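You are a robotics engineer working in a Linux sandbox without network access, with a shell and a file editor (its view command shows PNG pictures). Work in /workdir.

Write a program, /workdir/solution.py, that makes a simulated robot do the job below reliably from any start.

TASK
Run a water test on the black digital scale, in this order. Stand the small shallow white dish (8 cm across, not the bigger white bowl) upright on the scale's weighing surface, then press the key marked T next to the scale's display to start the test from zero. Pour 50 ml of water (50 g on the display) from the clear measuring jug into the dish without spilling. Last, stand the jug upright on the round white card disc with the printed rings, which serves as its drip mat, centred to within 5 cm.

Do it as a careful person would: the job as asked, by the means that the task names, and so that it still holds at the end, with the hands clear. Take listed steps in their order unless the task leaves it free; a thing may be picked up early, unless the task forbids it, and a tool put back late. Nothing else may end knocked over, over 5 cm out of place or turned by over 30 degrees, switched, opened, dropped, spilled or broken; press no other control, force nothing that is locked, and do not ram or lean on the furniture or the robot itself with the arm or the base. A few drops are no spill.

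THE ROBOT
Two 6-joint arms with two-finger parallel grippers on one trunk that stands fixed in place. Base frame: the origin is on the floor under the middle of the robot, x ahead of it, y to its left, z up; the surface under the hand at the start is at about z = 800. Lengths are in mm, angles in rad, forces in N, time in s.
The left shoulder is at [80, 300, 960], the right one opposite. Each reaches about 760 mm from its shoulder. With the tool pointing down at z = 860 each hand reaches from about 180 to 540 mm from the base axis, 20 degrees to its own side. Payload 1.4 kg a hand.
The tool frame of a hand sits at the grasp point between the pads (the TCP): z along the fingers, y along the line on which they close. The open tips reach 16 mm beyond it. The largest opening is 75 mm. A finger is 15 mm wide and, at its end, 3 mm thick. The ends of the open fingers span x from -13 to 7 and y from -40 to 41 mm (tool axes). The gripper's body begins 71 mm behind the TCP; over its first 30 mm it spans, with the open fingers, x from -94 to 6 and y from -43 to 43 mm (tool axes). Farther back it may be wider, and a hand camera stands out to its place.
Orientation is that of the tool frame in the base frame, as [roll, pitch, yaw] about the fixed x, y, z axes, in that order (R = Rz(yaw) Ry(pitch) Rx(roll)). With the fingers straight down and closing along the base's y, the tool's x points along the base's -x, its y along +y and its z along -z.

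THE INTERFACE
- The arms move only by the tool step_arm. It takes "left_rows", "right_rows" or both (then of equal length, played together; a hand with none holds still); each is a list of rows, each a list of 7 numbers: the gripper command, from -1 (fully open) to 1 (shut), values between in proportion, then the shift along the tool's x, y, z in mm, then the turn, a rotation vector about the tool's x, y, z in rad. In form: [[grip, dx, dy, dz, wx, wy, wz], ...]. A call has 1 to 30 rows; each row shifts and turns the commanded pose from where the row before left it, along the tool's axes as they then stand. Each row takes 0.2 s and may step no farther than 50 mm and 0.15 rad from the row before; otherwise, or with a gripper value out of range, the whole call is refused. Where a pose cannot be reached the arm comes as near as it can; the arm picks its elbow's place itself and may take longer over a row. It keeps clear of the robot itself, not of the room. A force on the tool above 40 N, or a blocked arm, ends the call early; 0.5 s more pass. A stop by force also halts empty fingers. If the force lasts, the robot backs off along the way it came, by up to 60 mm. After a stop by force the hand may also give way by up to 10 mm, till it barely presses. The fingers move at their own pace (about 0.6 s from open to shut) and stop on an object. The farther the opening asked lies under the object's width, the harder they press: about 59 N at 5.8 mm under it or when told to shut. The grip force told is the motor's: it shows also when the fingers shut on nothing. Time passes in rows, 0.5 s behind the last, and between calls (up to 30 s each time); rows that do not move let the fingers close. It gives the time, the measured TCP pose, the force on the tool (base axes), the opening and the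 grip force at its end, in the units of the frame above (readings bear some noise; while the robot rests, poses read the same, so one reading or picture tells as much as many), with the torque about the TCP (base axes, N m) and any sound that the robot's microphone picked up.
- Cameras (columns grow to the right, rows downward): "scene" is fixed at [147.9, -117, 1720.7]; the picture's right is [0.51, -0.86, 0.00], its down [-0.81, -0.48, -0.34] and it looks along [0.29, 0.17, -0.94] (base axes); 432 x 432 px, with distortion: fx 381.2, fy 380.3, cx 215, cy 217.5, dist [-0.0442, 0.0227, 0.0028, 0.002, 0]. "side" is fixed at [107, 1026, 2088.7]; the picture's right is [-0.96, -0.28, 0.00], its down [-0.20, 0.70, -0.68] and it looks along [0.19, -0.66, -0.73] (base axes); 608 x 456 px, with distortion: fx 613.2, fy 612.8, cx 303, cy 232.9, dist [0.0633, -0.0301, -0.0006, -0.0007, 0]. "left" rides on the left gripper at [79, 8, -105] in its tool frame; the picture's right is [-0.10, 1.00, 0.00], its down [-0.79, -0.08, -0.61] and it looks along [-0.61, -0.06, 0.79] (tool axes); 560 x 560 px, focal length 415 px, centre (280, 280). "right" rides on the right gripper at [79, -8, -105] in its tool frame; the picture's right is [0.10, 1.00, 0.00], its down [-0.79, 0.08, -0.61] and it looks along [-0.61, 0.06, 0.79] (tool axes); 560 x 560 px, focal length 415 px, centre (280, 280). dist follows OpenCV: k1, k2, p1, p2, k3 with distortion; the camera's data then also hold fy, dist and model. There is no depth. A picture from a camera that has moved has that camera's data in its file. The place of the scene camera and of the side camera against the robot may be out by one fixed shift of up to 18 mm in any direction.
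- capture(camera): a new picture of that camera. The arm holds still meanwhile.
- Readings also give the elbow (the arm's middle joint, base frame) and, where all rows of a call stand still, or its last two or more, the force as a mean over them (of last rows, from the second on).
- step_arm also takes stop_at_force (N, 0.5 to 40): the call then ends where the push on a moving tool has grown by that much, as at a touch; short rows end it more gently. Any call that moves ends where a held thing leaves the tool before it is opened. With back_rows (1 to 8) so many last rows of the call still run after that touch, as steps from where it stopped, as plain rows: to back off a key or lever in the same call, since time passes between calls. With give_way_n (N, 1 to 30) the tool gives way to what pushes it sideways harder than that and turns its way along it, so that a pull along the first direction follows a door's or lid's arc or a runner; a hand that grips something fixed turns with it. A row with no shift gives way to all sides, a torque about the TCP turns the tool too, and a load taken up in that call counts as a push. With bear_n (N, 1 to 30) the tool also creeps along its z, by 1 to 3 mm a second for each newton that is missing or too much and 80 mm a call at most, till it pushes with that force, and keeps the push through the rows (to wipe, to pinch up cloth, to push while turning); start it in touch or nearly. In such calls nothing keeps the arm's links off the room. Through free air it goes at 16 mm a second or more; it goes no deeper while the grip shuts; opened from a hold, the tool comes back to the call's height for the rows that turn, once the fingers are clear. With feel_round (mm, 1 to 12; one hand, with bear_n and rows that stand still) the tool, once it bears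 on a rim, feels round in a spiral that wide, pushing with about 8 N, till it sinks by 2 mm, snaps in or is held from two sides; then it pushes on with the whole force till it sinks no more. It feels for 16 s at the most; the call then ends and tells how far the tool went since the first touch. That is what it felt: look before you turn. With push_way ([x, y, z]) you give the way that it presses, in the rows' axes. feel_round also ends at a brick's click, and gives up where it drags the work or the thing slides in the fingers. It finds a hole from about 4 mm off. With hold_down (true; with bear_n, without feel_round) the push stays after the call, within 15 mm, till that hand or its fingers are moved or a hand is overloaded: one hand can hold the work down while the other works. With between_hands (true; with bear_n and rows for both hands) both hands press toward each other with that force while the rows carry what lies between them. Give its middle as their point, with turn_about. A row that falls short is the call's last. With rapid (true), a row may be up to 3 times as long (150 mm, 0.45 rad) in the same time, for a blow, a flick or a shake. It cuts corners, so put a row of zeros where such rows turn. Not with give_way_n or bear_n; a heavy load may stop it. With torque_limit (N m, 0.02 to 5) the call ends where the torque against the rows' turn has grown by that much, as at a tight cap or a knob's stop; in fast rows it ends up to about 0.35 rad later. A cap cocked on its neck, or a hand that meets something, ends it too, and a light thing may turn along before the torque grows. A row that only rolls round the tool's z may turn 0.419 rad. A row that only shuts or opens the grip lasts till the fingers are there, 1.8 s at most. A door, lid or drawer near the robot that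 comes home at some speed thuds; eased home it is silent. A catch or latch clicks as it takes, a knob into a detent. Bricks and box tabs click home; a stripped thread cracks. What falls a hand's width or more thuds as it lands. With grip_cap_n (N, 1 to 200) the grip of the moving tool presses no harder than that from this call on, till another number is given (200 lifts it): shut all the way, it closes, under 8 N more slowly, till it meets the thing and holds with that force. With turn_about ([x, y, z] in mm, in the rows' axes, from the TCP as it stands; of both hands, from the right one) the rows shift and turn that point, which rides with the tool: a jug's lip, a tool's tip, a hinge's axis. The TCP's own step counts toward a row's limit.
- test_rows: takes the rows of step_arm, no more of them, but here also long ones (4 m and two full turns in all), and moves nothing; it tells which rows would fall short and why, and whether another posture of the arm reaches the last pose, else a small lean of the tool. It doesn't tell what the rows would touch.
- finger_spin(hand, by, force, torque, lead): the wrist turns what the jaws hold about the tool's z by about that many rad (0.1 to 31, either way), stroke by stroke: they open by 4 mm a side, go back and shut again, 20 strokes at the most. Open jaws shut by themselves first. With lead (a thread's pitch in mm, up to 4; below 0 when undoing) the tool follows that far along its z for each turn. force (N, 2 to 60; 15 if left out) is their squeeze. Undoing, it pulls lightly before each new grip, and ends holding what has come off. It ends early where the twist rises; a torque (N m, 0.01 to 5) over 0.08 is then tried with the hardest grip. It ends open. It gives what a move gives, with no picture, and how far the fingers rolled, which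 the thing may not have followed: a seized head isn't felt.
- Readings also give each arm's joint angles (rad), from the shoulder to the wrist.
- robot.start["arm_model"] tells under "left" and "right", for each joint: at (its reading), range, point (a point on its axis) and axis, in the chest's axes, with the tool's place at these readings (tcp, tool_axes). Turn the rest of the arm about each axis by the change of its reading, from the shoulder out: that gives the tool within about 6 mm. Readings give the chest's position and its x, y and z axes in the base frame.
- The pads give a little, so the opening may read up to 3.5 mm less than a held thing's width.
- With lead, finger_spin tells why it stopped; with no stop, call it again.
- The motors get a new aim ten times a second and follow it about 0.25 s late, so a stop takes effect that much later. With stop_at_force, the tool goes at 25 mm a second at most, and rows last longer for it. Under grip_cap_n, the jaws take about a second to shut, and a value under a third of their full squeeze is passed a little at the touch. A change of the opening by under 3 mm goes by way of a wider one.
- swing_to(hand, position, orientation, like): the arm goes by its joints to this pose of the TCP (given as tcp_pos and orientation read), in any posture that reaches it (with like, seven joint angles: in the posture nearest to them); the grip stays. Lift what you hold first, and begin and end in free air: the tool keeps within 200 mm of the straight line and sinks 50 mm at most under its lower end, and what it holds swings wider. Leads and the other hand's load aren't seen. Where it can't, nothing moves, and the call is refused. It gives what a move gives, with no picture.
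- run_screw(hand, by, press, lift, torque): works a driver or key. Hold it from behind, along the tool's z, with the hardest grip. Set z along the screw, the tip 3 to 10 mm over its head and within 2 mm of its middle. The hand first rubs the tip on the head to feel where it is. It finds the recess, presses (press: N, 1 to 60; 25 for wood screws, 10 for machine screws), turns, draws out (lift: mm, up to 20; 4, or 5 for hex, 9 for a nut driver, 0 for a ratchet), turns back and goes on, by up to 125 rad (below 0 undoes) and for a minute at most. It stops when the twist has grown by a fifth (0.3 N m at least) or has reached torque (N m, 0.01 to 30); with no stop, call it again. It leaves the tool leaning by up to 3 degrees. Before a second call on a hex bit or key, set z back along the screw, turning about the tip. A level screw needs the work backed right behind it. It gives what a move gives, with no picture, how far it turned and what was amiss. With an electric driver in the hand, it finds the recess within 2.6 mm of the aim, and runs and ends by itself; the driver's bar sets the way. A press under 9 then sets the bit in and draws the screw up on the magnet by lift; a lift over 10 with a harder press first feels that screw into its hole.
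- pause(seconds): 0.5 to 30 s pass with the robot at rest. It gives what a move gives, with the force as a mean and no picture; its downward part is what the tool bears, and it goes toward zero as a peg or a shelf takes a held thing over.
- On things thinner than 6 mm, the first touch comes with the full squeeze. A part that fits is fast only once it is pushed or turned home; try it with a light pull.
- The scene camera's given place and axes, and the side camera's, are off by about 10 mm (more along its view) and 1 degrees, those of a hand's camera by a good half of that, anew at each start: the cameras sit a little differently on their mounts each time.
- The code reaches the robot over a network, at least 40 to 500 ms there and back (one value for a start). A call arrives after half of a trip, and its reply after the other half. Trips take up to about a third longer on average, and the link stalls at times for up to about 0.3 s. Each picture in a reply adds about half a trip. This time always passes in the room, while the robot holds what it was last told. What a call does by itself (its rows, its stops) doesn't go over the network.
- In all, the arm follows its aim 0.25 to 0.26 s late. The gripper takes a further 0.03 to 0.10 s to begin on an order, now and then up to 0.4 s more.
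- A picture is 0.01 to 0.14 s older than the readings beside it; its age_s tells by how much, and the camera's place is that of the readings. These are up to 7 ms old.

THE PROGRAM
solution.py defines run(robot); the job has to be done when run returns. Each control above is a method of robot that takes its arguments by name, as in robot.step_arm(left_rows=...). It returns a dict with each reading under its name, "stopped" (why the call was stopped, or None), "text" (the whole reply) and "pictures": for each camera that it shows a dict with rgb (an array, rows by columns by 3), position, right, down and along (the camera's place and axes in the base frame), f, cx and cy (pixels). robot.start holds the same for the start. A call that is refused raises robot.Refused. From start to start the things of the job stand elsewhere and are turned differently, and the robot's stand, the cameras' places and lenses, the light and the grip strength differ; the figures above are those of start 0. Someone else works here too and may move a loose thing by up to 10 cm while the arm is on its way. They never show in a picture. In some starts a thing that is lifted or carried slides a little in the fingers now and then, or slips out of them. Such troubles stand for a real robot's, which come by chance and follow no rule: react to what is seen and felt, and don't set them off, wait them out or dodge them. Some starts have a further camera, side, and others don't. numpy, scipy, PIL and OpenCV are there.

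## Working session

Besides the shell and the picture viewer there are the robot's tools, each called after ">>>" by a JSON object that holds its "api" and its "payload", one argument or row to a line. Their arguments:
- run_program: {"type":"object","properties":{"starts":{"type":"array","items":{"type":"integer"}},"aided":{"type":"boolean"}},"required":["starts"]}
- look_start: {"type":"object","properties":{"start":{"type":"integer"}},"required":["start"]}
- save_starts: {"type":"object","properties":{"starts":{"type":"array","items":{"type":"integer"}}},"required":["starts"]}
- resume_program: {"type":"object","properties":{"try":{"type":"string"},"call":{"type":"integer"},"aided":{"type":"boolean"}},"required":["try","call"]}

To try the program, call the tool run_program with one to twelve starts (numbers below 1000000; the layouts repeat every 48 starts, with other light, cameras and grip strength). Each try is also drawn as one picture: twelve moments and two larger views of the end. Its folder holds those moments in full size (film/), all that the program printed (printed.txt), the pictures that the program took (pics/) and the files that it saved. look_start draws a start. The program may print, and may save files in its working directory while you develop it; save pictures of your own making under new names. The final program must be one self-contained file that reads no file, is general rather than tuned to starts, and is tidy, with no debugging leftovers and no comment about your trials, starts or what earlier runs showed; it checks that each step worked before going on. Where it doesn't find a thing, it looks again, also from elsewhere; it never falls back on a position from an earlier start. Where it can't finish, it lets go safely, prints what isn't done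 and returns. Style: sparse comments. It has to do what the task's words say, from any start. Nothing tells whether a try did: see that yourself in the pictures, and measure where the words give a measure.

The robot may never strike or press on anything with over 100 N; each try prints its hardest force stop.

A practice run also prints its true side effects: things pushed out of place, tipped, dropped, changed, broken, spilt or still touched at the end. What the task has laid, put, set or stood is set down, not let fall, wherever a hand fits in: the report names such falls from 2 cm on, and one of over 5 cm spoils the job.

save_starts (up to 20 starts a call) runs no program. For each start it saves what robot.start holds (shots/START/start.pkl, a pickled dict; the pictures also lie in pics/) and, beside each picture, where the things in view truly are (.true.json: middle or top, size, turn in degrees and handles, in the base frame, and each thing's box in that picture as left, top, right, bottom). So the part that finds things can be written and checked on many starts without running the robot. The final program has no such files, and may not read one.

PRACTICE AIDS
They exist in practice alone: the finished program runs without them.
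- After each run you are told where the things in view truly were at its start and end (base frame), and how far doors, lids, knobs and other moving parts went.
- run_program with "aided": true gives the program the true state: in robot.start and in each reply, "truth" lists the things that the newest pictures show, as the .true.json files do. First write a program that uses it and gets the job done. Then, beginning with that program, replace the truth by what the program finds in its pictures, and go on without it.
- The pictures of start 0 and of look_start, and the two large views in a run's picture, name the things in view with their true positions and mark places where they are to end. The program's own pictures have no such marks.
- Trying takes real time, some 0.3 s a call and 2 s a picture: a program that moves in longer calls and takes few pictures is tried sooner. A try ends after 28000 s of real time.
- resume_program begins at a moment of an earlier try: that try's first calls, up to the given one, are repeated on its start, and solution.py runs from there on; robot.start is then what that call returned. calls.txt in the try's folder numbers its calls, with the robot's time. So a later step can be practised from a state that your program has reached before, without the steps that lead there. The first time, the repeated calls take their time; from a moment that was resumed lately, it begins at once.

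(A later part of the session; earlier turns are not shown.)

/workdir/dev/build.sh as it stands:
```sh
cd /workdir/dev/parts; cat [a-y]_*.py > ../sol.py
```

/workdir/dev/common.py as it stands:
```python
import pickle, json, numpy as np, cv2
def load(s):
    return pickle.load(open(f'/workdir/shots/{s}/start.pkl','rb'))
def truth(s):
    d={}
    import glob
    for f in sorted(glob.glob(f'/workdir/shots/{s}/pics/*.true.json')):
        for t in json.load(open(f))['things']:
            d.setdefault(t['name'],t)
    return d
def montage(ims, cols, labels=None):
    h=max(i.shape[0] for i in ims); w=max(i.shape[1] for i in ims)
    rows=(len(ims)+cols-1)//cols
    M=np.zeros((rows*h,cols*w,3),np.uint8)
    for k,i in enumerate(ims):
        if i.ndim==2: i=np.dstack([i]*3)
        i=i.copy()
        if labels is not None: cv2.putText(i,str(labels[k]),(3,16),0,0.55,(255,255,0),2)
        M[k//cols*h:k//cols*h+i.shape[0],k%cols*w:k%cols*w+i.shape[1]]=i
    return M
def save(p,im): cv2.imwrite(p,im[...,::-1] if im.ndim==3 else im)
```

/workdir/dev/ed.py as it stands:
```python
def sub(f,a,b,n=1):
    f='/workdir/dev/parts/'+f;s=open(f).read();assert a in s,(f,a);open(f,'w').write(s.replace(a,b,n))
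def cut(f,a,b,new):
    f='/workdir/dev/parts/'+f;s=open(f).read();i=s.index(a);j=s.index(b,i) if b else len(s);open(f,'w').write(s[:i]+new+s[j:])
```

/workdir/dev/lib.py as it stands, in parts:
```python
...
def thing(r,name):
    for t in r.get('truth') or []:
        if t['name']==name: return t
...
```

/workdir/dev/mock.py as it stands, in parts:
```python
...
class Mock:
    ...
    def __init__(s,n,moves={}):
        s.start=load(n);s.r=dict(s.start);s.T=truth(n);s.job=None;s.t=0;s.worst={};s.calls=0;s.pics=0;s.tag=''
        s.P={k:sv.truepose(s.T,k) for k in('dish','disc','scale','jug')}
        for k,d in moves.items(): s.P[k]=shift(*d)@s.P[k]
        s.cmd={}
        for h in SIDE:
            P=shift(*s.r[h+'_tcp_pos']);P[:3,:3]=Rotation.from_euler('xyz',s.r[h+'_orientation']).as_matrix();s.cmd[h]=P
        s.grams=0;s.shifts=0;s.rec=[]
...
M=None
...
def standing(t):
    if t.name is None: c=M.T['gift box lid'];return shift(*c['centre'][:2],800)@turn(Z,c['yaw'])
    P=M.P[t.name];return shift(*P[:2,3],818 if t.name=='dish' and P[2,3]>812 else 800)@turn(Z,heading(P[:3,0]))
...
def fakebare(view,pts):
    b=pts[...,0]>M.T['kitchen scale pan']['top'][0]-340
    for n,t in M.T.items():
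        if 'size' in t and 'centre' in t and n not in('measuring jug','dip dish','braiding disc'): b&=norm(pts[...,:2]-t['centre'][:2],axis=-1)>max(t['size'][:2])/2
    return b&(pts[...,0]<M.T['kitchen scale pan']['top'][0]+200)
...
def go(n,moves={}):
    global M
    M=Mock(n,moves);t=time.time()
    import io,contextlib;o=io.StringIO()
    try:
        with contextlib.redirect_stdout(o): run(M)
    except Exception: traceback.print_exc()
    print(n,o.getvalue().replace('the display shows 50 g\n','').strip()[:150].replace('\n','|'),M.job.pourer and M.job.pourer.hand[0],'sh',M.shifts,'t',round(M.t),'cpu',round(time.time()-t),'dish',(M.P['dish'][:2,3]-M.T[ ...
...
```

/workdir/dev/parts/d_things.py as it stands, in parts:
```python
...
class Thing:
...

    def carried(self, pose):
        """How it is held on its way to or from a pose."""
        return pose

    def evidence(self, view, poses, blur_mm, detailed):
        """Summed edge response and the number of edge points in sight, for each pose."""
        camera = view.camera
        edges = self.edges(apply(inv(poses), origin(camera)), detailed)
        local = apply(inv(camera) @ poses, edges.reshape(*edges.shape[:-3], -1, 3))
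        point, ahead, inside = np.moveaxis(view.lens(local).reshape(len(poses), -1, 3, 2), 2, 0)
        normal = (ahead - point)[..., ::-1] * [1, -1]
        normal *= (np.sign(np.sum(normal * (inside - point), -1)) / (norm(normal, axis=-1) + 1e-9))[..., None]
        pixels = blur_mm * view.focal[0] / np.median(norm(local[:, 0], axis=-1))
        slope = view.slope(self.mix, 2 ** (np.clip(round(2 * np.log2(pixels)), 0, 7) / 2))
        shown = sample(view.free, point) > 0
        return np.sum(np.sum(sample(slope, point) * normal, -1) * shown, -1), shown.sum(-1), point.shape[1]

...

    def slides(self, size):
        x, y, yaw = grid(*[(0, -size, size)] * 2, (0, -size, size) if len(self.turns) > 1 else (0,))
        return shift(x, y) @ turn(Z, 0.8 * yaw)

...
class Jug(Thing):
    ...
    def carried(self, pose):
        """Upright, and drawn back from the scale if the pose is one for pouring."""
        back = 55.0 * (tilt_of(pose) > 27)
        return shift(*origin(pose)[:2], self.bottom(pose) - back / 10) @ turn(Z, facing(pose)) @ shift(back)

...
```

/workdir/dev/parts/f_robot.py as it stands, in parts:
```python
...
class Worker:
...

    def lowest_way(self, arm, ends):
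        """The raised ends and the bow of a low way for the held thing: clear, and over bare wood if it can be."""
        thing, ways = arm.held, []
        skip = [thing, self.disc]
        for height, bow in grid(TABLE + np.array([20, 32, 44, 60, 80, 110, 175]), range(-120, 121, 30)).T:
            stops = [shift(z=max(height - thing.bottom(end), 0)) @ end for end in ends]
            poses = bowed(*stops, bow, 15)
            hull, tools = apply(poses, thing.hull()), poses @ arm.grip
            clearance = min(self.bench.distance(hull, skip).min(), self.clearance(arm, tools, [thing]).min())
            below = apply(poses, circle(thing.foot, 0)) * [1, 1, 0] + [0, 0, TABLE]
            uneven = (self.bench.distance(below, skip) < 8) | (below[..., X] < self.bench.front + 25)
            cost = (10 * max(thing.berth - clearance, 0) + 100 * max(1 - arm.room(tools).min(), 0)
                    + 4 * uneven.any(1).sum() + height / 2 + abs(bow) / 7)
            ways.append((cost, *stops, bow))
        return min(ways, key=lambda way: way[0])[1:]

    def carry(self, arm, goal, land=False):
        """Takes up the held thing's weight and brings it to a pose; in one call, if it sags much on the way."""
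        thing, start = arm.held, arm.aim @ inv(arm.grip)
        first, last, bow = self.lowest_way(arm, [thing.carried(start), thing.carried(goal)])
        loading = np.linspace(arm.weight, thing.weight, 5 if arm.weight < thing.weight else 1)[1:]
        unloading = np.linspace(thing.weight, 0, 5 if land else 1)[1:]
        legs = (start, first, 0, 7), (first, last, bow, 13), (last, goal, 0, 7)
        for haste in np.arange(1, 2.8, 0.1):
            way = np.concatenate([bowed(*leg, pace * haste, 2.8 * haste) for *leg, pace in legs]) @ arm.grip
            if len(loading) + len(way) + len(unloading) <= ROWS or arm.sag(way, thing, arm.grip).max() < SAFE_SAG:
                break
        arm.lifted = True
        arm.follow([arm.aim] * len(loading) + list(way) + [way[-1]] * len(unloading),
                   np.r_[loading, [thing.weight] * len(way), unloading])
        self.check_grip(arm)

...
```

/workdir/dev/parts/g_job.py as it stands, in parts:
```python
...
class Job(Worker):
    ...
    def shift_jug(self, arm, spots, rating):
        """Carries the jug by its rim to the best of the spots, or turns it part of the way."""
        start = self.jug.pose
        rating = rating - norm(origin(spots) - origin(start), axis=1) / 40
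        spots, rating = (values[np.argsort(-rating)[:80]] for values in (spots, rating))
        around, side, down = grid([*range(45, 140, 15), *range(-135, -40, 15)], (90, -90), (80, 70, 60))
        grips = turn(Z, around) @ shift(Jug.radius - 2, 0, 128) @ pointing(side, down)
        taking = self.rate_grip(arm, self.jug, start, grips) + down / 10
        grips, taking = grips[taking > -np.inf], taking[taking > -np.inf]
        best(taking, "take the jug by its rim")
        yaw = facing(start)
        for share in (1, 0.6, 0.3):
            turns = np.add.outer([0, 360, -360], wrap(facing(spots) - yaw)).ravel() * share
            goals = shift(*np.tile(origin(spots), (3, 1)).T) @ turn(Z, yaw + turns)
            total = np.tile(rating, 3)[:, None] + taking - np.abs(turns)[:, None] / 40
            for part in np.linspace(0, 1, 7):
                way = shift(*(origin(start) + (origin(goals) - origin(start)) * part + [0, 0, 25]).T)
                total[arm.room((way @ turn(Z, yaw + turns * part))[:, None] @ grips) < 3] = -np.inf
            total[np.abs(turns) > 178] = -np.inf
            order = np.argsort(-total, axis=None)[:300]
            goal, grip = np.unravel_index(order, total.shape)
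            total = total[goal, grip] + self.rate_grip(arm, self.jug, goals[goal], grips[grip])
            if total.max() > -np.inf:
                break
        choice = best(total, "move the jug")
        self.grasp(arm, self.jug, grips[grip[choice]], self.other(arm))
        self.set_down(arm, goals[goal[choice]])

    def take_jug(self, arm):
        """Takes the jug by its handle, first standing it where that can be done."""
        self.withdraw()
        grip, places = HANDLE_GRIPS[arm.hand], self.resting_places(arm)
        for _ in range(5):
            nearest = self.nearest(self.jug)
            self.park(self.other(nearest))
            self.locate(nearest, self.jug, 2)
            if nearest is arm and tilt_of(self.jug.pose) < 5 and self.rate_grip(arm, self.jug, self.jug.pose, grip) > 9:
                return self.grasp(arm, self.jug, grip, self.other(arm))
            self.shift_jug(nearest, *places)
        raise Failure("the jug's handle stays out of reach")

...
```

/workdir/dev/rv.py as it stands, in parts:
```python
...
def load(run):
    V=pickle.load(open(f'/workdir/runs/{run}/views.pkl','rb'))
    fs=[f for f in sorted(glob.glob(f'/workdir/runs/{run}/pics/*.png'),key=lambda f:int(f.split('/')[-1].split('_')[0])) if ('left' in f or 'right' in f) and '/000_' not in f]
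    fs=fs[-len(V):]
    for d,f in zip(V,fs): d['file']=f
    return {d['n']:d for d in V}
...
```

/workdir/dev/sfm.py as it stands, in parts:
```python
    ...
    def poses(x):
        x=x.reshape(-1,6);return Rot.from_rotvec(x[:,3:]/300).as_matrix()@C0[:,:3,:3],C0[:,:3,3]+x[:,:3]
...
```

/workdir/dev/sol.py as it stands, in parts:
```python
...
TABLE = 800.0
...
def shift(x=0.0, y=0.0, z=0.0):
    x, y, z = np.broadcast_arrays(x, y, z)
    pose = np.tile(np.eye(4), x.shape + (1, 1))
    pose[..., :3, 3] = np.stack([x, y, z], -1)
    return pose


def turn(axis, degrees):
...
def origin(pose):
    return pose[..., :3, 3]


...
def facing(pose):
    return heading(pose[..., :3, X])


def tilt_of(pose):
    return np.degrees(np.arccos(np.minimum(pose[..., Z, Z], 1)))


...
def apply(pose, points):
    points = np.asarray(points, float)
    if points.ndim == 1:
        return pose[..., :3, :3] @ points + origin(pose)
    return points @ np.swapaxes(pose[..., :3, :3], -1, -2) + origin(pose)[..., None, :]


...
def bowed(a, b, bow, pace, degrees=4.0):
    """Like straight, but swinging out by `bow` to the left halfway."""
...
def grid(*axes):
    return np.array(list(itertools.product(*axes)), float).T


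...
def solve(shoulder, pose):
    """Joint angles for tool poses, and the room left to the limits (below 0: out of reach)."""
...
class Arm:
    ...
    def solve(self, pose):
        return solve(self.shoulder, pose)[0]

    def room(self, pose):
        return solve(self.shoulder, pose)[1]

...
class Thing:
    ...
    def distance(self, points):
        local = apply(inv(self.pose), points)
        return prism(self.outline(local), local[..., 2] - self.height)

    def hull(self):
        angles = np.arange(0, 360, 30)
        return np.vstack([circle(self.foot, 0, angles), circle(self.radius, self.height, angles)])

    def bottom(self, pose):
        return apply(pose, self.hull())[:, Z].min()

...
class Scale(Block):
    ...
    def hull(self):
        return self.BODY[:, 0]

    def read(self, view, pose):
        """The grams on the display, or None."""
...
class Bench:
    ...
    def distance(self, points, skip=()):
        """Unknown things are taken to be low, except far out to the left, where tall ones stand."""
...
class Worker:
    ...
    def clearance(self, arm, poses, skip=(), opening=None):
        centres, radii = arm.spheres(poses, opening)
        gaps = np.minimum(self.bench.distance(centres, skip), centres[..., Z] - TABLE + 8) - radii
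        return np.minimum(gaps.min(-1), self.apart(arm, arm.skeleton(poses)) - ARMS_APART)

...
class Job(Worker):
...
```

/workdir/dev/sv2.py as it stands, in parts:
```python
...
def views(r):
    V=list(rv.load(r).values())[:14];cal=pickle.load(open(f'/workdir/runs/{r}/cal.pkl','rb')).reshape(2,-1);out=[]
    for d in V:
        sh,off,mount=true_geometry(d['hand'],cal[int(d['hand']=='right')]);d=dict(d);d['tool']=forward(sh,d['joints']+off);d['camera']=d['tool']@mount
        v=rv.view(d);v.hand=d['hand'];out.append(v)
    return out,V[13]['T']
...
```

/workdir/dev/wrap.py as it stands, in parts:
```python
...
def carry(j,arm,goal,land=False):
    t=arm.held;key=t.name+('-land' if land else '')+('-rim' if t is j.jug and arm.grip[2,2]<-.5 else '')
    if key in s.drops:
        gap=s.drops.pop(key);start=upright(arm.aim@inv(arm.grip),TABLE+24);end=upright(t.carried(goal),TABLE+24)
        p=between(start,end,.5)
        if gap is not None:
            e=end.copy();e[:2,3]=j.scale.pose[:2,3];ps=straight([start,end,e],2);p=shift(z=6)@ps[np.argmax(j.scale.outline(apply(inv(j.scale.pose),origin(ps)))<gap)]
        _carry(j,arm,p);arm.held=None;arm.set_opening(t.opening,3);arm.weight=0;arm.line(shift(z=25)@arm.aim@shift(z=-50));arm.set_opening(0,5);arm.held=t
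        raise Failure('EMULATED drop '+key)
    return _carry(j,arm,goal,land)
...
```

```bash
cd /workdir/dev; cat > t.py <<'EOF'
from ed import *
sub('g_job.py',' and tilt_of(self.jug.pose) < 5 and ',' and ')
sub('g_job.py','(90, -90), (80, 70, 60))','(90, -90), (80, 70, 60, 50))')
sub('g_job.py','start, grips) + down / 10','start, grips) + down / 10 - 10 * (down < 60)')
s=open('mock.py').read()
s=s.replace("c=M.T['gift box lid'];return shift(*c['centre'][:2],800)@turn(Z,c['yaw'])","c=M.T['kitchen scale pan']['top'];return shift(c[0]-13,c[1]+215,800)@turn(Z,4)")
open('mock.py','w').write(s)
EOF
python t.py; sh build.sh; echo '{"6":{"jug":25},"10":{"dish":20,"jug":8},"16":{"jug":20}}' > drops.json; (python mock.py $(seq 0 2 47) > o0 2>&1 &  python mock.py $(seq 1 2 47) > o1 2>&1; wait); cat o0 o1 | sort -n | sed 's/ t [0-9]* cpu [0-9]*//; s/table:4gra //; s/aim:[^ ]* //' | cut -c1-170
```

```text
0 done r sh 0 dish [-0.  0.] off 4 room:4car arms:173pou clutter:67car things:4car lag:-44car heldclut:38car v:-15car z:-41car jug:14dos
1 done r sh 1 dish [-18.  -6.] off 4 room:3rel arms:180tra clutter:66car things:5car lag:-44car heldclut:30car v:-20car z:-41car jug:19pou
2 done r sh 2 dish [0. 0.] off 4 room:5 arms:186tra clutter:6pre things:6car lag:-44car heldclut:112car v:-20car z:-41car jug:17pou
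3 done r sh 1 dish [0. 0.] off 4 room:-2rel arms:179pou clutter:75car things:6car lag:-44car heldclut:31car v:-16car z:-41car jug:17pou
4 done r sh 2 dish [-0.  0.] off 4 room:4car arms:173pou clutter:43car things:4car lag:-44car heldclut:19car v:-23car z:-41car jug:14dos
5 done r sh 0 dish [-6. -6.] off 4 room:4pre arms:183tra clutter:94car things:6car lag:-44car heldclut:45car v:-23car z:-41car jug:22pou
6 done r sh 1 dish [-0.  0.] off 4 room:4car arms:173pou clutter:63car things:4car lag:-44car heldclut:26car v:-17car z:-41car jug:14dos
7 done r sh 1 dish [-13.  -5.] off 4 room:3rel arms:186gra clutter:75pre things:1car lag:-44car heldclut:45car v:-16car z:-41car jug:14pou
8 done r sh 0 dish [0. 0.] off 4 room:4pre arms:189pou clutter:76car things:6car lag:-44car heldclut:28car v:-16car z:-41car jug:17pou
9 done r sh 0 dish [0. 0.] off 4 room:4pre arms:189pou clutter:128rel things:6car lag:-44car heldclut:109car v:-17car z:-41car jug:17pou
10 done r sh 0 dish [-0.  0.] off 4 room:3tra arms:173pou clutter:59car things:4car lag:-44car heldclut:22car v:-17car z:-41car jug:14dos
11 done r sh 1 dish [0. 0.] off 4 room:4pre arms:189pou clutter:60car things:6car lag:-44car heldclut:24car v:-13car z:-41car jug:17pou
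12 done r sh 1 dish [-0.  0.] off 4 room:4car arms:173pou clutter:77car things:4car lag:-44car heldclut:37car v:-20car z:-44car jug:12car
13 done l sh 2 dish [-1.  0.] off 4 room:2rel arms:183gra clutter:52pre things:3car lag:-43car heldclut:95car v:-26car z:-60car jug:11car
14 done r sh 2 dish [-0.  0.] off 4 room:3 arms:173pou clutter:69car things:4car lag:-44car heldclut:36car v:-20car z:-41car jug:14dos
15 done l sh 2 dish [-0.  0.] off 4 room:3rel arms:176tra clutter:51rel things:5car lag:-44car heldclut:60car v:-33car z:-60car jug:13pou
16 done l sh 2 dish [-0.  0.] off 4 room:3rel arms:178gra clutter:59pre things:5car lag:-44car heldclut:160gra v:-30car z:-60car jug:13pou
17 done r sh 1 dish [-1.  1.] off 4 room:2rel arms:182pou clutter:29pre things:2car lag:-44car heldclut:33car v:-20car z:-41car jug:13dos
18 done r sh 1 dish [-13.  -5.] off 4 room:3rel arms:197gra clutter:67car things:1car lag:-44car heldclut:38car v:-20car z:-41car jug:14pou
19 done r sh 1 dish [0. 0.] off 4 room:-2rel arms:179pou clutter:82gra things:6car lag:-44car heldclut:25gra v:-13car z:-41car jug:17pou
20 done r sh 2 dish [-0.  0.] off 4 room:4car arms:173pou clutter:69car things:4car lag:-44car heldclut:28car v:-17car z:-41car jug:14dos
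21 done r sh 1 dish [-0.  0.] off 4 room:4car arms:173pou clutter:67car things:4car lag:-44car heldclut:38car v:-17car z:-41car jug:14dos
22 done l sh 2 dish [-1.  0.] off 4 room:2rel arms:181gra clutter:53pre things:3car lag:-43car heldclut:142car v:-29car z:-60car jug:11car
23 done l sh 2 dish [-0.  0.] off 4 room:4pre arms:174tra clutter:115rel things:4car lag:-43car heldclut:37car v:-31car z:-44car jug:13pou
24 done r sh 1 dish [-0.  0.] off 4 room:1rel arms:173pou clutter:62car things:4car lag:-44car heldclut:29car v:-13car z:-41car jug:14dos
25 done r sh 0 dish [-18.  -6.] off 4 room:3rel arms:180tra clutter:94 things:5car lag:-44car heldclut:54car v:-20car z:-41car jug:19pou
26 done r sh 1 dish [-0.  0.] off 4 room:4car arms:173pou clutter:109rel things:4car lag:-44car heldclut:86car v:-20car z:-41car jug:14dos
27 done r sh 1 dish [0. 0.] off 4 room:4pre arms:176tra clutter:73car things:6car lag:-43car heldclut:36car v:-13car z:-41car jug:18pou
28 done r sh 2 dish [-0.  0.] off 4 room:3gra arms:173pou clutter:61car things:4car lag:-44car heldclut:31car v:-20car z:-41car jug:14dos
29 done r sh 1 dish [-0.  0.] off 4 room:4car arms:173pou clutter:51car things:4car lag:-44car heldclut:27car v:-14car z:-41car jug:14dos
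30 done r sh 0 dish [0. 0.] off 4 room:4pre arms:189pou clutter:51car things:6car lag:-44car heldclut:18car v:-15car z:-41car jug:17pou
31 done r sh 0 dish [-18.  -6.] off 4 room:3rel arms:180tra clutter:19pre things:5car lag:-44car heldclut:64car v:-14car z:-41car jug:19pou
32 done r sh 0 dish [-0.  0.] off 4 room:4car arms:164gra clutter:50car things:4car lag:-44car heldclut:17car v:-17car z:-41car jug:14dos
33 done r sh 0 dish [-6. -6.] off 4 room:3gra arms:183tra clutter:46pre things:6car lag:-44car heldclut:126car v:-14car z:-41car jug:22pou
34 done r sh 1 dish [-0.  0.] off 4 room:4car arms:173pou clutter:75car things:4car lag:-44car heldclut:35car v:-20car z:-41car jug:14dos
35 done r sh 2 dish [-0.  0.] off 4 room:4car arms:173pou clutter:87car things:4car lag:-44car heldclut:47car v:-12car z:-41car jug:14dos
36 done r sh 0 dish [0. 0.] off 4 room:-2rel arms:179pou clutter:66car things:6car lag:-44car heldclut:20car v:-13car z:-41car jug:17pou
37 done r sh 2 dish [-18.  -6.] off 4 room:3rel arms:177gra clutter:62car things:5car lag:-44car heldclut:32car v:-14car z:-41car jug:15car
38 done r sh 1 dish [-18.  -6.] off 4 room:3rel arms:175gra clutter:24pre things:5car lag:-44car heldclut:27car v:-20car z:-41car jug:19pou
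39 done l sh 3 dish [-19.  13.] off 13 room:3rel arms:173gra clutter:48pre things:2car lag:-44car heldclut:225car v:-22car z:-41car jug:12car
40 done r sh 1 dish [0. 0.] off 4 room:-2rel arms:172gra clutter:118rel things:6car lag:-44car heldclut:111car v:-16car z:-41car jug:17pou
41 done r sh 2 dish [0. 0.] off 4 room:4pre arms:189pou clutter:55car things:6car lag:-44car heldclut:18car v:-17car z:-41car jug:17pou
42 done r sh 1 dish [-6. -6.] off 4 room:4pre arms:183tra clutter:67car things:6car lag:-44car heldclut:32car v:-20car z:-41car jug:22pou
43 done r sh 1 dish [0. 0.] off 4 room:4pre arms:189pou clutter:71car things:6car lag:-44car heldclut:20car v:-11car z:-41car jug:17pou
44 done r sh 1 dish [-0.  0.] off 4 room:4car arms:173pou clutter:-10pre things:4car lag:-44car heldclut:156gra v:-14car z:-41car jug:14dos
45 done r sh 1 dish [-6. -6.] off 4 room:5 arms:183gra clutter:59car things:6car lag:-44car heldclut:22car v:-13car z:-41car jug:22pou
46 done r sh 1 dish [-1.  1.] off 4 room:2rel arms:182pou clutter:26pre things:2car lag:-44car heldclut:47car v:-20car z:-41car jug:13dos
47 done r sh 1 dish [-13.  -5.] off 4 room:3rel arms:183gra clutter:61car things:1car lag:-44car heldclut:27car v:-14car z:-41car jug:14pou
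```

```bash
cd /workdir/dev; cat > t.py <<'EOF'
import mock,sol,numpy as np
from sol import *
f=Job.lowest_way
def g(j,arm,ends):
    r=f(j,arm,ends);t=arm.held
    if t is j.jug:
        print(arm.hand,'rim' if arm.grip[2,2]<-.5 else 'handle',origin(r[0]),round(facing(r[0])),origin(r[1]),round(facing(r[1])),r[2],file=sys.stderr)
        if r[0][2,3]>840:
          for h in(820,832,844,860):
            stops=[shift(z=max(h-t.bottom(e),0))@e for e in ends];poses=bowed(*stops,r[2],15);tools=poses@arm.grip
            print('   ',h,round(j.bench.distance(apply(poses,t.hull()),[t,j.disc]).min()),round(j.clearance(arm,tools,[t]).min()),arm.room(tools).min().round(1),np.argmin(arm.room(tools)),len(tools),arm.solve(tools[np.argmin(arm.room(tools))]),file=sys.stderr)
    return r
Job.lowest_way=g
import sys
for n in(13,15,22): mock.go(n)
EOF
python t.py 2>&1 | cut -c1-130
```

```text
right rim [ 577.  -207.6  820. ] 82 [480.  60. 820.] 80 0.0
left handle [480.  60. 860.] 80 [589.8 246.  860. ] 127 60.0
    820 15 45 20.5 6 18 [-15.3   5.8 154.4 -55.  -23.   -6.1]
    832 15 56 21.0 7 18 [-14.3   3.5 154.  -52.1 -24.6  -6.5]
    844 19 68 21.9 7 18 [-14.3   0.8 153.  -48.4 -24.6  -6.5]
    860 32 84 23.6 7 18 [-14.3  -3.1 151.4 -42.9 -24.6  -6.5]
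left handle [589.8 246.  825.5] 127 [480.  60. 820.] 80 -90.0
left rim [480.  60. 820.] 80 [460. -60. 820.] -19 0.0
right handle [460. -60. 820.] -19 [ 704.3 -291.1  820. ] -80 0.0
right rim [ 411.9 -195.6  820. ] 52 [440.  60. 820.] 63 0.0
left handle [440.  60. 860.] 63 [553.2 304.4 860. ] 123 90.0
    820 5 45 7.4 10 23 [  1.7  -7.7 167.6 -55.9   0.4   0.1]
    832 5 56 8.0 10 23 [  1.8 -10.2 166.9 -52.7   0.4   0.1]
    844 13 62 9.3 10 23 [  1.8 -14.  165.7 -47.7   0.4   0.1]
    860 29 68 11.4 10 23 [  1.8 -19.  163.5 -40.6   0.4   0.1]
left handle [553.2 304.4 844. ] 123 [440.  60. 844.] 63 -90.0
    820 18 44 6.9 11 23 [  1.8  -5.8 168.1 -58.3   0.4   0.1]
    832 18 56 7.9 11 23 [  1.8  -9.6 167.1 -53.5   0.4   0.1]
    844 22 62 9.3 11 23 [  1.8 -14.  165.7 -47.7   0.4   0.1]
    860 34 68 11.4 11 23 [  1.8 -19.  163.5 -40.6   0.4   0.1]
left rim [440.  60. 820.] 63 [420. -60. 820.] -16 0.0
right handle [420. -60. 820.] -16 [ 646.7 -146.7  820. ] -56 0.0
right rim [ 447.2 -229.5  820. ] 58 [480.  60. 820.] 65 0.0
left handle [480.  60. 860.] 65 [589.8 246.  860. ] 127 60.0
    820 15 45 21.7 7 18 [ -8.7   6.9 153.3 -55.9 -11.1  -2.8]
    832 15 56 22.2 7 18 [ -8.7   5.  152.8 -53.6 -11.1  -2.8]
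    844 19 68 23.1 7 18 [ -8.7   2.3 151.9 -50.  -11.1  -2.8]
    860 32 84 24.6 7 18 [ -8.7  -1.5 150.4 -44.6 -11.1  -2.8]
left handle [589.8 246.  825.5] 127 [480.  60. 820.] 65 -90.0
left rim [480.  60. 820.] 65 [460. -60. 820.] -19 0.0
right handle [460. -60. 820.] -19 [ 714.  -246.1  820. ] -76 0.0
13 done l sh 2 t 459 cpu 7 dish [-1.  0.] off 4 room:2rel aim:2rel table:4gra arms:183gra clutter:52pre things:3car lag:-43car hel
15 done l sh 2 t 457 cpu 7 dish [-0.  0.] off 4 room:3rel aim:3rel table:4gra arms:176tra clutter:51rel things:5car lag:-44car hel
22 done l sh 2 t 465 cpu 6 dish [-1.  0.] off 4 room:2rel aim:2rel table:4gra arms:181gra clutter:53pre things:3car lag:-43car hel
```

```bash
cd /workdir/dev; cat > t3.py <<'EOF'
from ed import *
cut('f_robot.py','            cost = (10 * max(thing.berth','            ways.append','''            lack, rise = max(thing.berth - clearance, 0), height - TABLE
            cost = (lack ** 2 / 4 + lack + 100 * max(1 - arm.room(tools).min(), 0)
                    + 4 * uneven.any(1).sum() + rise ** 2 / 70 + abs(bow) / 7)
''')
s=open('mock.py').read()
s=s.replace("        s.cmd={}\n","        s.cmd={};c=s.T['kitchen scale pan']['top'];s.T['gift box lid']=dict(centre=[c[0]-13,c[1]+215,824],yaw=-86,size=[82,82,15],foot_top_z=[816,831]);s.T.pop('gift box',0)\n")
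s=s.replace("n not in('measuring jug','dip dish','braiding disc')","n not in('measuring jug','dip dish','braiding disc','gift box lid')")
open('mock.py','w').write(s)
EOF
python t3.py; sh build.sh; python t.py 2>&1 | cut -c1-200;  python mock.py 16 23 39 0 7 19| cut -c1-200; python - <<'EOF'
import pickle,glob
for f in sorted(glob.glob('/workdir/runs/0[234]*/views.pkl')):
    V=pickle.load(open(f,'rb'));c=[tuple(v['T']['gift box']['centre']) for v in V if 'gift box' in v['T']]
    if len(set(c))>1: print(f,c[0],c[-1])
EOF
```

```text
right rim [ 577.  -207.6  820. ] 82 [480.  60. 820.] 80 0.0
left handle [480.  60. 820.] 80 [589.8 246.  835.5] 127 60.0
left handle [589.8 246.  825.5] 127 [480.  60. 820.] 80 -90.0
left rim [480.  60. 820.] 80 [460. -60. 820.] -19 0.0
right handle [460. -60. 820.] -19 [ 704.3 -291.1  820. ] -80 0.0
right rim [ 411.9 -195.6  820. ] 52 [440.  60. 820.] 63 0.0
left handle [440.  60. 844.] 63 [553.2 304.4 844. ] 123 90.0
    820 5 45 7.4 10 23 [  1.7  -7.7 167.6 -55.9   0.4   0.1]
    832 5 56 8.0 10 23 [  1.8 -10.2 166.9 -52.7   0.4   0.1]
    844 13 62 9.3 10 23 [  1.8 -14.  165.7 -47.7   0.4   0.1]
    860 29 68 11.4 10 23 [  1.8 -19.  163.5 -40.6   0.4   0.1]
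left handle [553.2 304.4 825.5] 123 [440.  60. 820.] 63 -90.0
left rim [440.  60. 820.] 63 [420. -60. 820.] -16 0.0
right handle [420. -60. 820.] -16 [ 646.7 -146.7  820. ] -56 0.0
right rim [ 447.2 -229.5  820. ] 58 [480.  60. 820.] 65 0.0
left handle [480.  60. 820.] 65 [589.8 246.  835.5] 127 60.0
left handle [589.8 246.  825.5] 127 [480.  60. 820.] 65 -90.0
left rim [480.  60. 820.] 65 [460. -60. 820.] -19 0.0
right handle [460. -60. 820.] -19 [ 714.  -246.1  820. ] -76 0.0
13 done l sh 2 t 459 cpu 6 dish [-1.  0.] off 4 room:2rel aim:2rel table:4gra arms:183gra clutter:52car things:3car lag:-43car heldclut:14car v:-26car z:-41car jug:11car
15 done l sh 2 t 457 cpu 6 dish [-0.  0.] off 4 room:3rel aim:3rel table:4gra arms:176tra clutter:51rel things:5car lag:-44car heldclut:5car v:-31car z:-44car jug:12car
22 done l sh 2 t 465 cpu 6 dish [-1.  0.] off 4 room:2rel aim:2rel table:4gra arms:181gra clutter:53pre things:3car lag:-43car heldclut:16car v:-29car z:-41car jug:11car
16 done l sh 2 t 461 cpu 6 dish [-0.  0.] off 4 room:3rel aim:3rel table:4gra arms:178gra clutter:59pre things:5car lag:-44car heldclut:5car v:-30car z:-44car jug:13car
23 done l sh 2 t 446 cpu 6 dish [-0.  0.] off 4 room:4pre aim:4pre table:4gra arms:174tra clutter:115rel things:4car lag:-43car heldclut:33car v:-31car z:-41car jug:13car
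39 done l sh 3 t 503 cpu 6 dish [-19.  13.] off 13 room:3rel aim:3rel table:4gra arms:173gra clutter:48pre things:2car lag:-44car heldclut:33car v:-22car z:-41car jug:12car
0 done r sh 0 t 309 cpu 4 dish [-0.  0.] off 4 room:4car aim:4 table:4gra arms:173pou clutter:67car things:4car lag:-44car heldclut:38car v:-15car z:-41car jug:14dos
7 done r sh 1 t 362 cpu 4 dish [-13.  -5.] off 4 room:3rel aim:3rel table:4gra arms:186gra clutter:54car things:1car lag:-44car heldclut:17car v:-16car z:-41car jug:14pou
19 done r sh 1 t 364 cpu 4 dish [0. 0.] off 4 room:-2rel aim:-2rel table:4gra arms:179pou clutter:60car things:6car lag:-44car heldclut:14car v:-13car z:-41car jug:17pou
/workdir/runs/041_start46/views.pkl (645.0, 155.0, 815.0) (678.0, 139.0, 815.0)
```

```bash
cd /workdir/dev; cat > t3.py <<'EOF'
from ed import *
cut('d_things.py','''    def carried(self, pose):
        """How it is held''','    def evidence','')
cut('d_things.py','''    def carried(self, pose):
        """Upright''','    def slides','')
sub('f_robot.py','''    def lowest_way(self, arm, ends):''','''    def waypoint(self, thing, pose):
        """How a thing hangs on its way to or from a pose: the jug upright, and drawn back from pouring."""
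        if thing is not self.jug:
            return pose
        upright = shift(*origin(pose)[:2], thing.bottom(pose)) @ turn(Z, facing(pose))
        if tilt_of(pose) < 27:
            return upright
        back, aside = grid(range(20, 81, 15), range(-45, 46, 15))
        options = upright @ shift(back, aside, -6)
        room = self.bench.distance(origin(options) * [1, 1, 0] + [0, 0, TABLE], [thing, self.disc]) - thing.foot
        return options[np.argmax(np.minimum(room, thing.berth) - np.hypot(back, aside) / 6)]

    def lowest_way(self, arm, ends):''')
sub('f_robot.py','[thing.carried(start), thing.carried(goal)]','[self.waypoint(thing, pose) for pose in (start, goal)]')
s=open('wrap.py').read().replace('t.carried(goal)','j.waypoint(t,goal)');open('wrap.py','w').write(s)
EOF
python t3.py; sh build.sh; python t.py 2>&1 | grep -v rim | cut -c1-200;  python mock.py 16 23 39 0 7 19 1 5| cut -c1-200
```

```text
left handle [480.  60. 820.] 80 [571.8 245.  835. ] 127 30.0
left handle [571.8 245.  825. ] 127 [480.  60. 820.] 80 -60.0
right handle [460. -60. 820.] -19 [ 704.3 -291.1  820. ] -80 0.0
left handle [440.  60. 820.] 63 [522.5 296.7 835. ] 123 60.0
left handle [522.5 296.7 825. ] 123 [440.  60. 820.] 63 -60.0
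right handle [420. -60. 820.] -16 [ 646.7 -146.7  820. ] -56 0.0
left handle [480.  60. 820.] 65 [571.8 245.  835. ] 127 60.0
left handle [571.8 245.  825. ] 127 [480.  60. 820.] 65 -60.0
right handle [460. -60. 820.] -19 [ 714.  -246.1  820. ] -76 0.0
13 done l sh 2 t 459 cpu 6 dish [-1.  0.] off 4 room:2rel aim:2rel table:4gra arms:183gra clutter:52car things:3car lag:-43car heldclut:14car v:-24car z:-41car jug:11car
15 done l sh 2 t 456 cpu 6 dish [-0.  0.] off 4 room:3rel aim:3rel table:4gra arms:176tra clutter:51rel things:5car lag:-44car heldclut:18car v:-27car z:-41car jug:12car
22 done l sh 2 t 465 cpu 6 dish [-1.  0.] off 4 room:2rel aim:2rel table:4gra arms:181gra clutter:53pre things:3car lag:-43car heldclut:24car v:-25car z:-41car jug:11car
16 done l sh 2 t 461 cpu 6 dish [-0.  0.] off 4 room:3rel aim:3rel table:4gra arms:178gra clutter:59pre things:5car lag:-44car heldclut:20car v:-26car z:-41car jug:13pou
23 done l sh 2 t 446 cpu 6 dish [-0.  0.] off 4 room:4pre aim:4pre table:4gra arms:174tra clutter:115rel things:4car lag:-43car heldclut:25car v:-32car z:-41car jug:13car
39 done l sh 3 t 503 cpu 6 dish [-19.  13.] off 13 room:3rel aim:3rel table:4gra arms:173gra clutter:48pre things:2car lag:-44car heldclut:33car v:-22car z:-41car jug:11car
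0 done r sh 0 t 310 cpu 3 dish [-0.  0.] off 4 room:4car aim:4 table:4gra arms:173pou clutter:67car things:4car lag:-44car heldclut:38car v:-13car z:-41car jug:14car
7 done r sh 1 t 362 cpu 4 dish [-13.  -5.] off 4 room:3rel aim:3rel table:4gra arms:186gra clutter:54car things:1car lag:-44car heldclut:17car v:-16car z:-41car jug:13car
19 done r sh 1 t 364 cpu 4 dish [0. 0.] off 4 room:-2rel aim:-2rel table:4gra arms:179pou clutter:60car things:6car lag:-44car heldclut:14car v:-12car z:-41car jug:16car
1 done r sh 1 t 357 cpu 4 dish [-18.  -6.] off 4 room:3rel aim:3rel table:4gra arms:180tra clutter:66car things:5car lag:-44car heldclut:30car v:-16car z:-41car jug:18car
5 done r sh 0 t 309 cpu 4 dish [-6. -6.] off 4 room:4pre aim:5 table:4gra arms:183tra clutter:93car things:6car lag:-44car heldclut:40car v:-19car z:-41car jug:21car
```

>>> {"api": "run_program", "payload": {
  "starts": [6,10,16,44],
  "aided": true
}}

```text
start 6: the program ran to its end; ended at 401 s after 327 calls; force stops 0; side effects: spilled 5 ml or g; something was spilt; picture: runs/045_start6/film.png
truly, at the start (base frame, mm): dip dish middle [427.0, 280.0, 815.0], turned 72.0 degrees; kitchen scale pan top [658.0, 40.0, 818.0], turned -90.0 degrees; kitchen scale tare button middle [554.0, -15.0, 819.0], slid to -0.0 (shut 0.0, open 2.0); measuring jug middle [559.0, -350.0, 872.0], turned -19.0 degrees; braiding disc middle [721.0, -276.0, 801.0], turned 85.0 degrees; spray bottle middle [405.0, 525.0, 935.0], turned -180.0 degrees; gift box lid middle [645.0, 255.0, 824.0], turned -86.0 degrees; gift box middle [645.0, 255.0, 815.0], turned -86.0 degrees; sponge middle [515.0, 525.0, 816.0]; spray bottle trigger middle [442.0, 525.0, 1025.0], turned to -0.0 degrees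 (shut 0.0, open 20.0); silver bangle middle [645.0, 430.0, 804.0], turned -90.0 degrees; resin pendant middle [713.0, 373.0, 803.0], turned -30.0 degrees; copper wire reel middle [740.0, 285.0, 810.0], turned -90.0 degrees; silver ring middle [715.0, 430.0, 803.0], turned -90.0 degrees; kitchen scale middle [640.0, 40.0, 809.0], turned -90.0 degrees; steel bench block middle [645.0, -570.0, 810.0], turned -85.0 degrees
truly, at the end (base frame, mm): dip dish middle [659.0, 38.0, 833.0], turned 34.0 degrees; kitchen scale pan top [658.0, 40.0, 818.0], turned -90.0 degrees; kitchen scale tare button middle [554.0, -15.0, 819.0], slid to -0.0 (shut 0.0, open 2.0); measuring jug middle [718.0, -281.0, 874.0], turned -116.0 degrees; braiding disc middle [721.0, -276.0, 801.0], turned 85.0 degrees; spray bottle trigger middle [442.0, 525.0, 1025.0], turned to -0.0 degrees (shut 0.0, open 20.0); spray bottle middle [405.0, 525.0, 935.0], turned -180.0 degrees
truly, parts that move: kitchen scale tare button slides from 0 (shut) to 2 (open) mm: -0 at the start, -0 to 0.9 on the way, -0 at the end; spray bottle trigger turns from 0 (shut) to 20 (open) degrees: -0 at the start, -0 to -0 on the way, -0 at the end; tweezer leg turns from 0 (shut) to 8 (open) degrees: -0 at the start, -0 to -0 on the way, -0 at the end; amber bracelet fifth link turns from 0 (shut) to 100 (open) degrees: 0 at the start, 0 to 0 on the way, 0 at the end; green bag zip turns from 0 (shut) to 80 (open) degrees: -0 at the start, -0 to -0 on the way, -0 at the end; dark bracelet last link turns from 0 (shut) to 100 (open) degrees: -0 at the start, -0 to -0 on the way, -0 at the end; eye pin bag zip turns from 0 (shut) to 80 (open) degrees: -0 at the start, -0 to -0 on the way, -0 at the end; head pin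 bag zip turns from 0 (shut) to 80 (open) degrees: -0 at the start, -0 to -0 on the way, -0 at the end
EMULATED drop jug
the display shows 50 g
done

start 10: the program ran to its end; ended at 422 s after 254 calls; force stops 0; side effects: none; picture: runs/045_start10/film.png
truly, at the start (base frame, mm): dip dish middle [456.0, 262.0, 815.0], turned 26.0 degrees; kitchen scale pan top [658.0, 40.0, 818.0], turned -90.0 degrees; kitchen scale tare button middle [554.0, -15.0, 819.0], slid to -0.0 (shut 0.0, open 2.0); measuring jug middle [514.0, -364.0, 872.0], turned -118.0 degrees; braiding disc middle [698.0, -135.0, 801.0], turned -57.0 degrees; spray bottle middle [405.0, 525.0, 935.0], turned -180.0 degrees; gift box lid middle [645.0, 255.0, 824.0], turned -86.0 degrees; sponge middle [515.0, 525.0, 816.0]; gift box middle [645.0, 255.0, 815.0], turned -86.0 degrees; spray bottle trigger middle [442.0, 525.0, 1025.0], turned to -0.0 degrees (shut 0.0, open 20.0); silver bangle middle [645.0, 430.0, 804.0], turned -90.0 degrees; resin pendant middle [713.0, 373.0, 803.0], turned -30.0 degrees; copper wire reel middle [740.0, 285.0, 810.0], turned -90.0 degrees; silver ring middle [715.0, 430.0, 803.0], turned -90.0 degrees; kitchen scale middle [640.0, 40.0, 809.0], turned -90.0 degrees; steel bench block middle [645.0, -570.0, 810.0], turned -85.0 degrees
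truly, at the end (base frame, mm): dip dish middle [657.0, 36.0, 833.0], turned -36.0 degrees; kitchen scale pan top [658.0, 40.0, 818.0], turned -90.0 degrees; kitchen scale tare button middle [554.0, -15.0, 819.0], slid to -0.0 (shut 0.0, open 2.0); measuring jug middle [690.0, -143.0, 874.0], turned -116.0 degrees; braiding disc middle [698.0, -135.0, 801.0], turned -57.0 degrees; spray bottle trigger middle [442.0, 525.0, 1025.0], turned to -0.0 degrees (shut 0.0, open 20.0); spray bottle middle [405.0, 525.0, 935.0], turned -180.0 degrees
truly, parts that move: kitchen scale tare button slides from 0 (shut) to 2 (open) mm: -0 at the start, -0 to 1.1 on the way, -0 at the end; spray bottle trigger turns from 0 (shut) to 20 (open) degrees: -0 at the start, -0 to -0 on the way, -0 at the end; tweezer leg turns from 0 (shut) to 8 (open) degrees: -0 at the start, -0 to -0 on the way, -0 at the end; amber bracelet first link turns from 0 (shut) to 100 (open) degrees: -0 at the start, -0 to -0 on the way, -0 at the end; amber bracelet second link turns from 0 (shut) to 100 (open) degrees: -0 at the start, -0 to -0 on the way, -0 at the end; dark bracelet last link turns from 0 (shut) to 100 (open) degrees: -0 at the start, -0 to -0 on the way, -0 at the end; eye pin bag zip turns from 0 (shut) to 80 (open) degrees: -0 at the start, -0 to -0 on the way, -0 at the end; green bag zip turns from 0 (shut) to 80 (open) degrees: -0 at the start, -0 to -0 on the way, -0 at the end
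EMULATED drop dish
EMULATED drop jug
the display shows 53 g
done

start 16: the program ran to its end; ended at 589 s after 363 calls; force stops 0; side effects: none; picture: runs/045_start16/film.png
truly, at the start (base frame, mm): dip dish middle [521.0, 403.0, 815.0], turned -84.0 degrees; kitchen scale pan top [658.0, 140.0, 818.0], turned -90.0 degrees; kitchen scale tare button middle [554.0, 85.0, 819.0], slid to -0.0 (shut 0.0, open 2.0); measuring jug middle [500.0, -166.0, 872.0], turned -89.0 degrees; braiding disc middle [661.0, -62.0, 801.0], turned 80.0 degrees; spray bottle middle [405.0, 625.0, 935.0], turned -180.0 degrees; sponge middle [515.0, 625.0, 816.0]; chasing hammer middle [373.0, -697.0, 812.0], turned 88.0 degrees; steel bench block middle [645.0, -470.0, 810.0], turned -85.0 degrees; order card middle [485.0, -635.0, 800.0], turned -87.0 degrees; silver bangle middle [645.0, 530.0, 804.0], turned -90.0 degrees; rubber stamp middle [640.0, -580.0, 839.0], turned -10.0 degrees
truly, at the end (base frame, mm): dip dish middle [653.0, 137.0, 833.0], turned -119.0 degrees; kitchen scale pan top [658.0, 140.0, 818.0], turned -90.0 degrees; kitchen scale tare button middle [554.0, 85.0, 819.0], slid to -0.0 (shut 0.0, open 2.0); measuring jug middle [664.0, -74.0, 874.0], turned -58.0 degrees; braiding disc middle [661.0, -62.0, 801.0], turned 80.0 degrees; spray bottle middle [405.0, 625.0, 935.0], turned -180.0 degrees
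truly, parts that move: kitchen scale tare button slides from 0 (shut) to 2 (open) mm: -0 at the start, -0 to 0.9 on the way, -0 at the end; curing lamp key slides from 0 (shut) to 2 (open) mm: -0 at the start, -0 to -0 on the way, -0 at the end; tweezer leg turns from 0 (shut) to 8 (open) degrees: -0 at the start, -0 to -0 on the way, -0 at the end; amber bracelet second link turns from 0 (shut) to 100 (open) degrees: -0 at the start, -0 to -0 on the way, -0 at the end; head pin bag zip turns from 0 (shut) to 80 (open) degrees: -0 at the start, -0 to -0 on the way, -0 at the end; eye pin bag zip turns from 0 (shut) to 80 (open) degrees: -0 at the start, -0 to -0 on the way, -0 at the end; dark bracelet last link turns from 0 (shut) to 100 (open) degrees: -0 at the start, -0 to -0 on the way, -0 at the end; spray bottle trigger turns from 0 (shut) to 20 (open) degrees: -0 at the start, -0 to -0 on the way, -0 at the end
the dish is not where it was
the left arm was stopped: stopped in row 1 (left hand): the held thing left the tool; the commanded pose is now the measured one
EMULATED drop jug
the display shows 49 g
done

start 44: the program ran to its end; ended at 338 s after 249 calls; force stops 0; side effects: none; picture: runs/045_start44/film.png
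truly, at the start (base frame, mm): dip dish middle [471.0, 298.0, 815.0], turned -53.0 degrees; kitchen scale pan top [658.0, 40.0, 818.0], turned -90.0 degrees; kitchen scale tare button middle [554.0, -15.0, 819.0], slid to -0.0 (shut 0.0, open 2.0); measuring jug middle [519.0, -203.0, 872.0], turned -173.0 degrees; braiding disc middle [664.0, -262.0, 801.0], turned -124.0 degrees; spray bottle middle [405.0, 525.0, 935.0], turned -180.0 degrees; spray bottle trigger middle [442.0, 525.0, 1025.0], turned to -0.0 degrees (shut 0.0, open 20.0); sponge middle [515.0, 525.0, 816.0]; silver bangle middle [645.0, 430.0, 804.0], turned -90.0 degrees; steel bench block middle [645.0, -570.0, 810.0], turned -85.0 degrees
truly, at the end (base frame, mm): dip dish middle [652.0, 43.0, 833.0], turned -92.0 degrees; kitchen scale pan top [658.0, 40.0, 818.0], turned -90.0 degrees; kitchen scale tare button middle [554.0, -15.0, 819.0], slid to -0.0 (shut 0.0, open 2.0); measuring jug middle [660.0, -266.0, 874.0], turned -115.0 degrees; braiding disc middle [664.0, -262.0, 801.0], turned -124.0 degrees; spray bottle trigger middle [442.0, 525.0, 1025.0], turned to -0.0 degrees (shut 0.0, open 20.0); spray bottle middle [405.0, 525.0, 935.0], turned -180.0 degrees
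truly, parts that move: kitchen scale tare button slides from 0 (shut) to 2 (open) mm: -0 at the start, -0 to 1.6 on the way, -0 at the end; spray bottle trigger turns from 0 (shut) to 20 (open) degrees: -0 at the start, -0 to -0 on the way, -0 at the end; tweezer leg turns from 0 (shut) to 8 (open) degrees: -0 at the start, -0 to -0 on the way, -0 at the end; head pin bag zip turns from 0 (shut) to 80 (open) degrees: -0 at the start, -0 to -0 on the way, -0 at the end; amber bracelet first link turns from 0 (shut) to 100 (open) degrees: -0 at the start, -0 to -0 on the way, -0 at the end; amber bracelet second link turns from 0 (shut) to 100 (open) degrees: -0 at the start, -0 to -0 on the way, -0 at the end; eye pin bag zip turns from 0 (shut) to 80 (open) degrees: -0 at the start, -0 to -0 on the way, -0 at the end; dark bracelet last link turns from 0 (shut) to 100 (open) degrees: -0 at the start, -0 to -0 on the way, -0 at the end
the left arm was stopped: stopped in row 15 (left hand): the held thing left the tool; the commanded pose is now the measured one
the display shows 50 g
done
```

```bash
cd /workdir/dev; python brief.py 045
```

```text
== 045_start10
   137.5 #68 FAIL EMULATED drop dish
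   257.0 #142 FAIL EMULATED drop jug
   422.0 #254 END lag [(47, -17, 236), (52, 2, 139)] m [(47, -17, 236), (52, 2, 139)] rss 482
   min sscale:0.76 sdish:0.70 sdisc:0.81 sjug:0.42 sNone:0.37 fdish:0.75 fjug:0.36 | err seardi:4#96 gras:9#85 carr:11#86 rele:80#144 meas:4#90 searsc:4#99 searju:4#158 | onset ('2', '53.7') [('53', '50.3')]
== 045_start16
   2.4 #1 TEXT left hand out of reach, approached as far as the arm can: row 9 (row 9: the arm would meet the robot's body; short by 18.0 mm and 0.0 rad)
   110.1 #59 FAIL the dish is not where it was
   142.9 #82 STOPPED stopped in row 1 (left hand): the held thing left the tool; the commanded pose is now the measured one
   142.9 #82 FAIL the left arm was stopped: stopped in row 1 (left hand): the held thing left the tool; the commanded pose is now the measured one
   326.4 #187 FAIL EMULATED drop jug
   589.2 #363 END lag [(52, -26, 227), (58, 5, 184)] m [(47, -14, 225), (58, 5, 184)] rss 483
   min sscale:0.77 sdish:0.67 sdisc:0.74 sjug:0.48 sNone:0.38 fdish:0.75 fjug:0.45 | err seardi:4#359 gras:6#102 carr:17#288 rele:93#189 meas:3#107 searsc:4#359 searju:3#203 | onset ('4', '52.8') [('49', '48.1')]
== 045_start44
   118.3 #64 STOPPED stopped in row 15 (left hand): the held thing left the tool; the commanded pose is now the measured one
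   118.3 #64 FAIL the left arm was stopped: stopped in row 15 (left hand): the held thing left the tool; the commanded pose is now the measured one
   338.4 #249 END lag [(46, -26, 226), (46, -24, 227)] m [(46, -26, 226), (46, -24, 227)] rss 483
   min sscale:0.77 sdish:0.75 sdisc:0.73 sjug:0.43 sNone:0.48 fdish:0.72 fjug:0.45 | err gras:4#157 rele:19#66 seardi:4#245 carr:6#81 meas:4#165 searsc:3#245 searju:3#241 | onset ('6', '53.9') [('50', '48.9')]
== 045_start6
   252.3 #153 FAIL EMULATED drop jug
   400.7 #327 END lag [(48, -19, 195), (49, -5, 150)] m [(41, -19, 196), (49, -5, 150)] rss 489
   min sscale:0.78 sdish:0.69 sdisc:0.77 sjug:0.44 sNone:0.55 fdish:0.71 fjug:0.25 | err gras:3#146 carr:12#189 meas:12#190 rele:50#155 seardi:4#78 searsc:4#94 searju:2#319 | onset ('2', '43.5') [('50', '51.3')]
```

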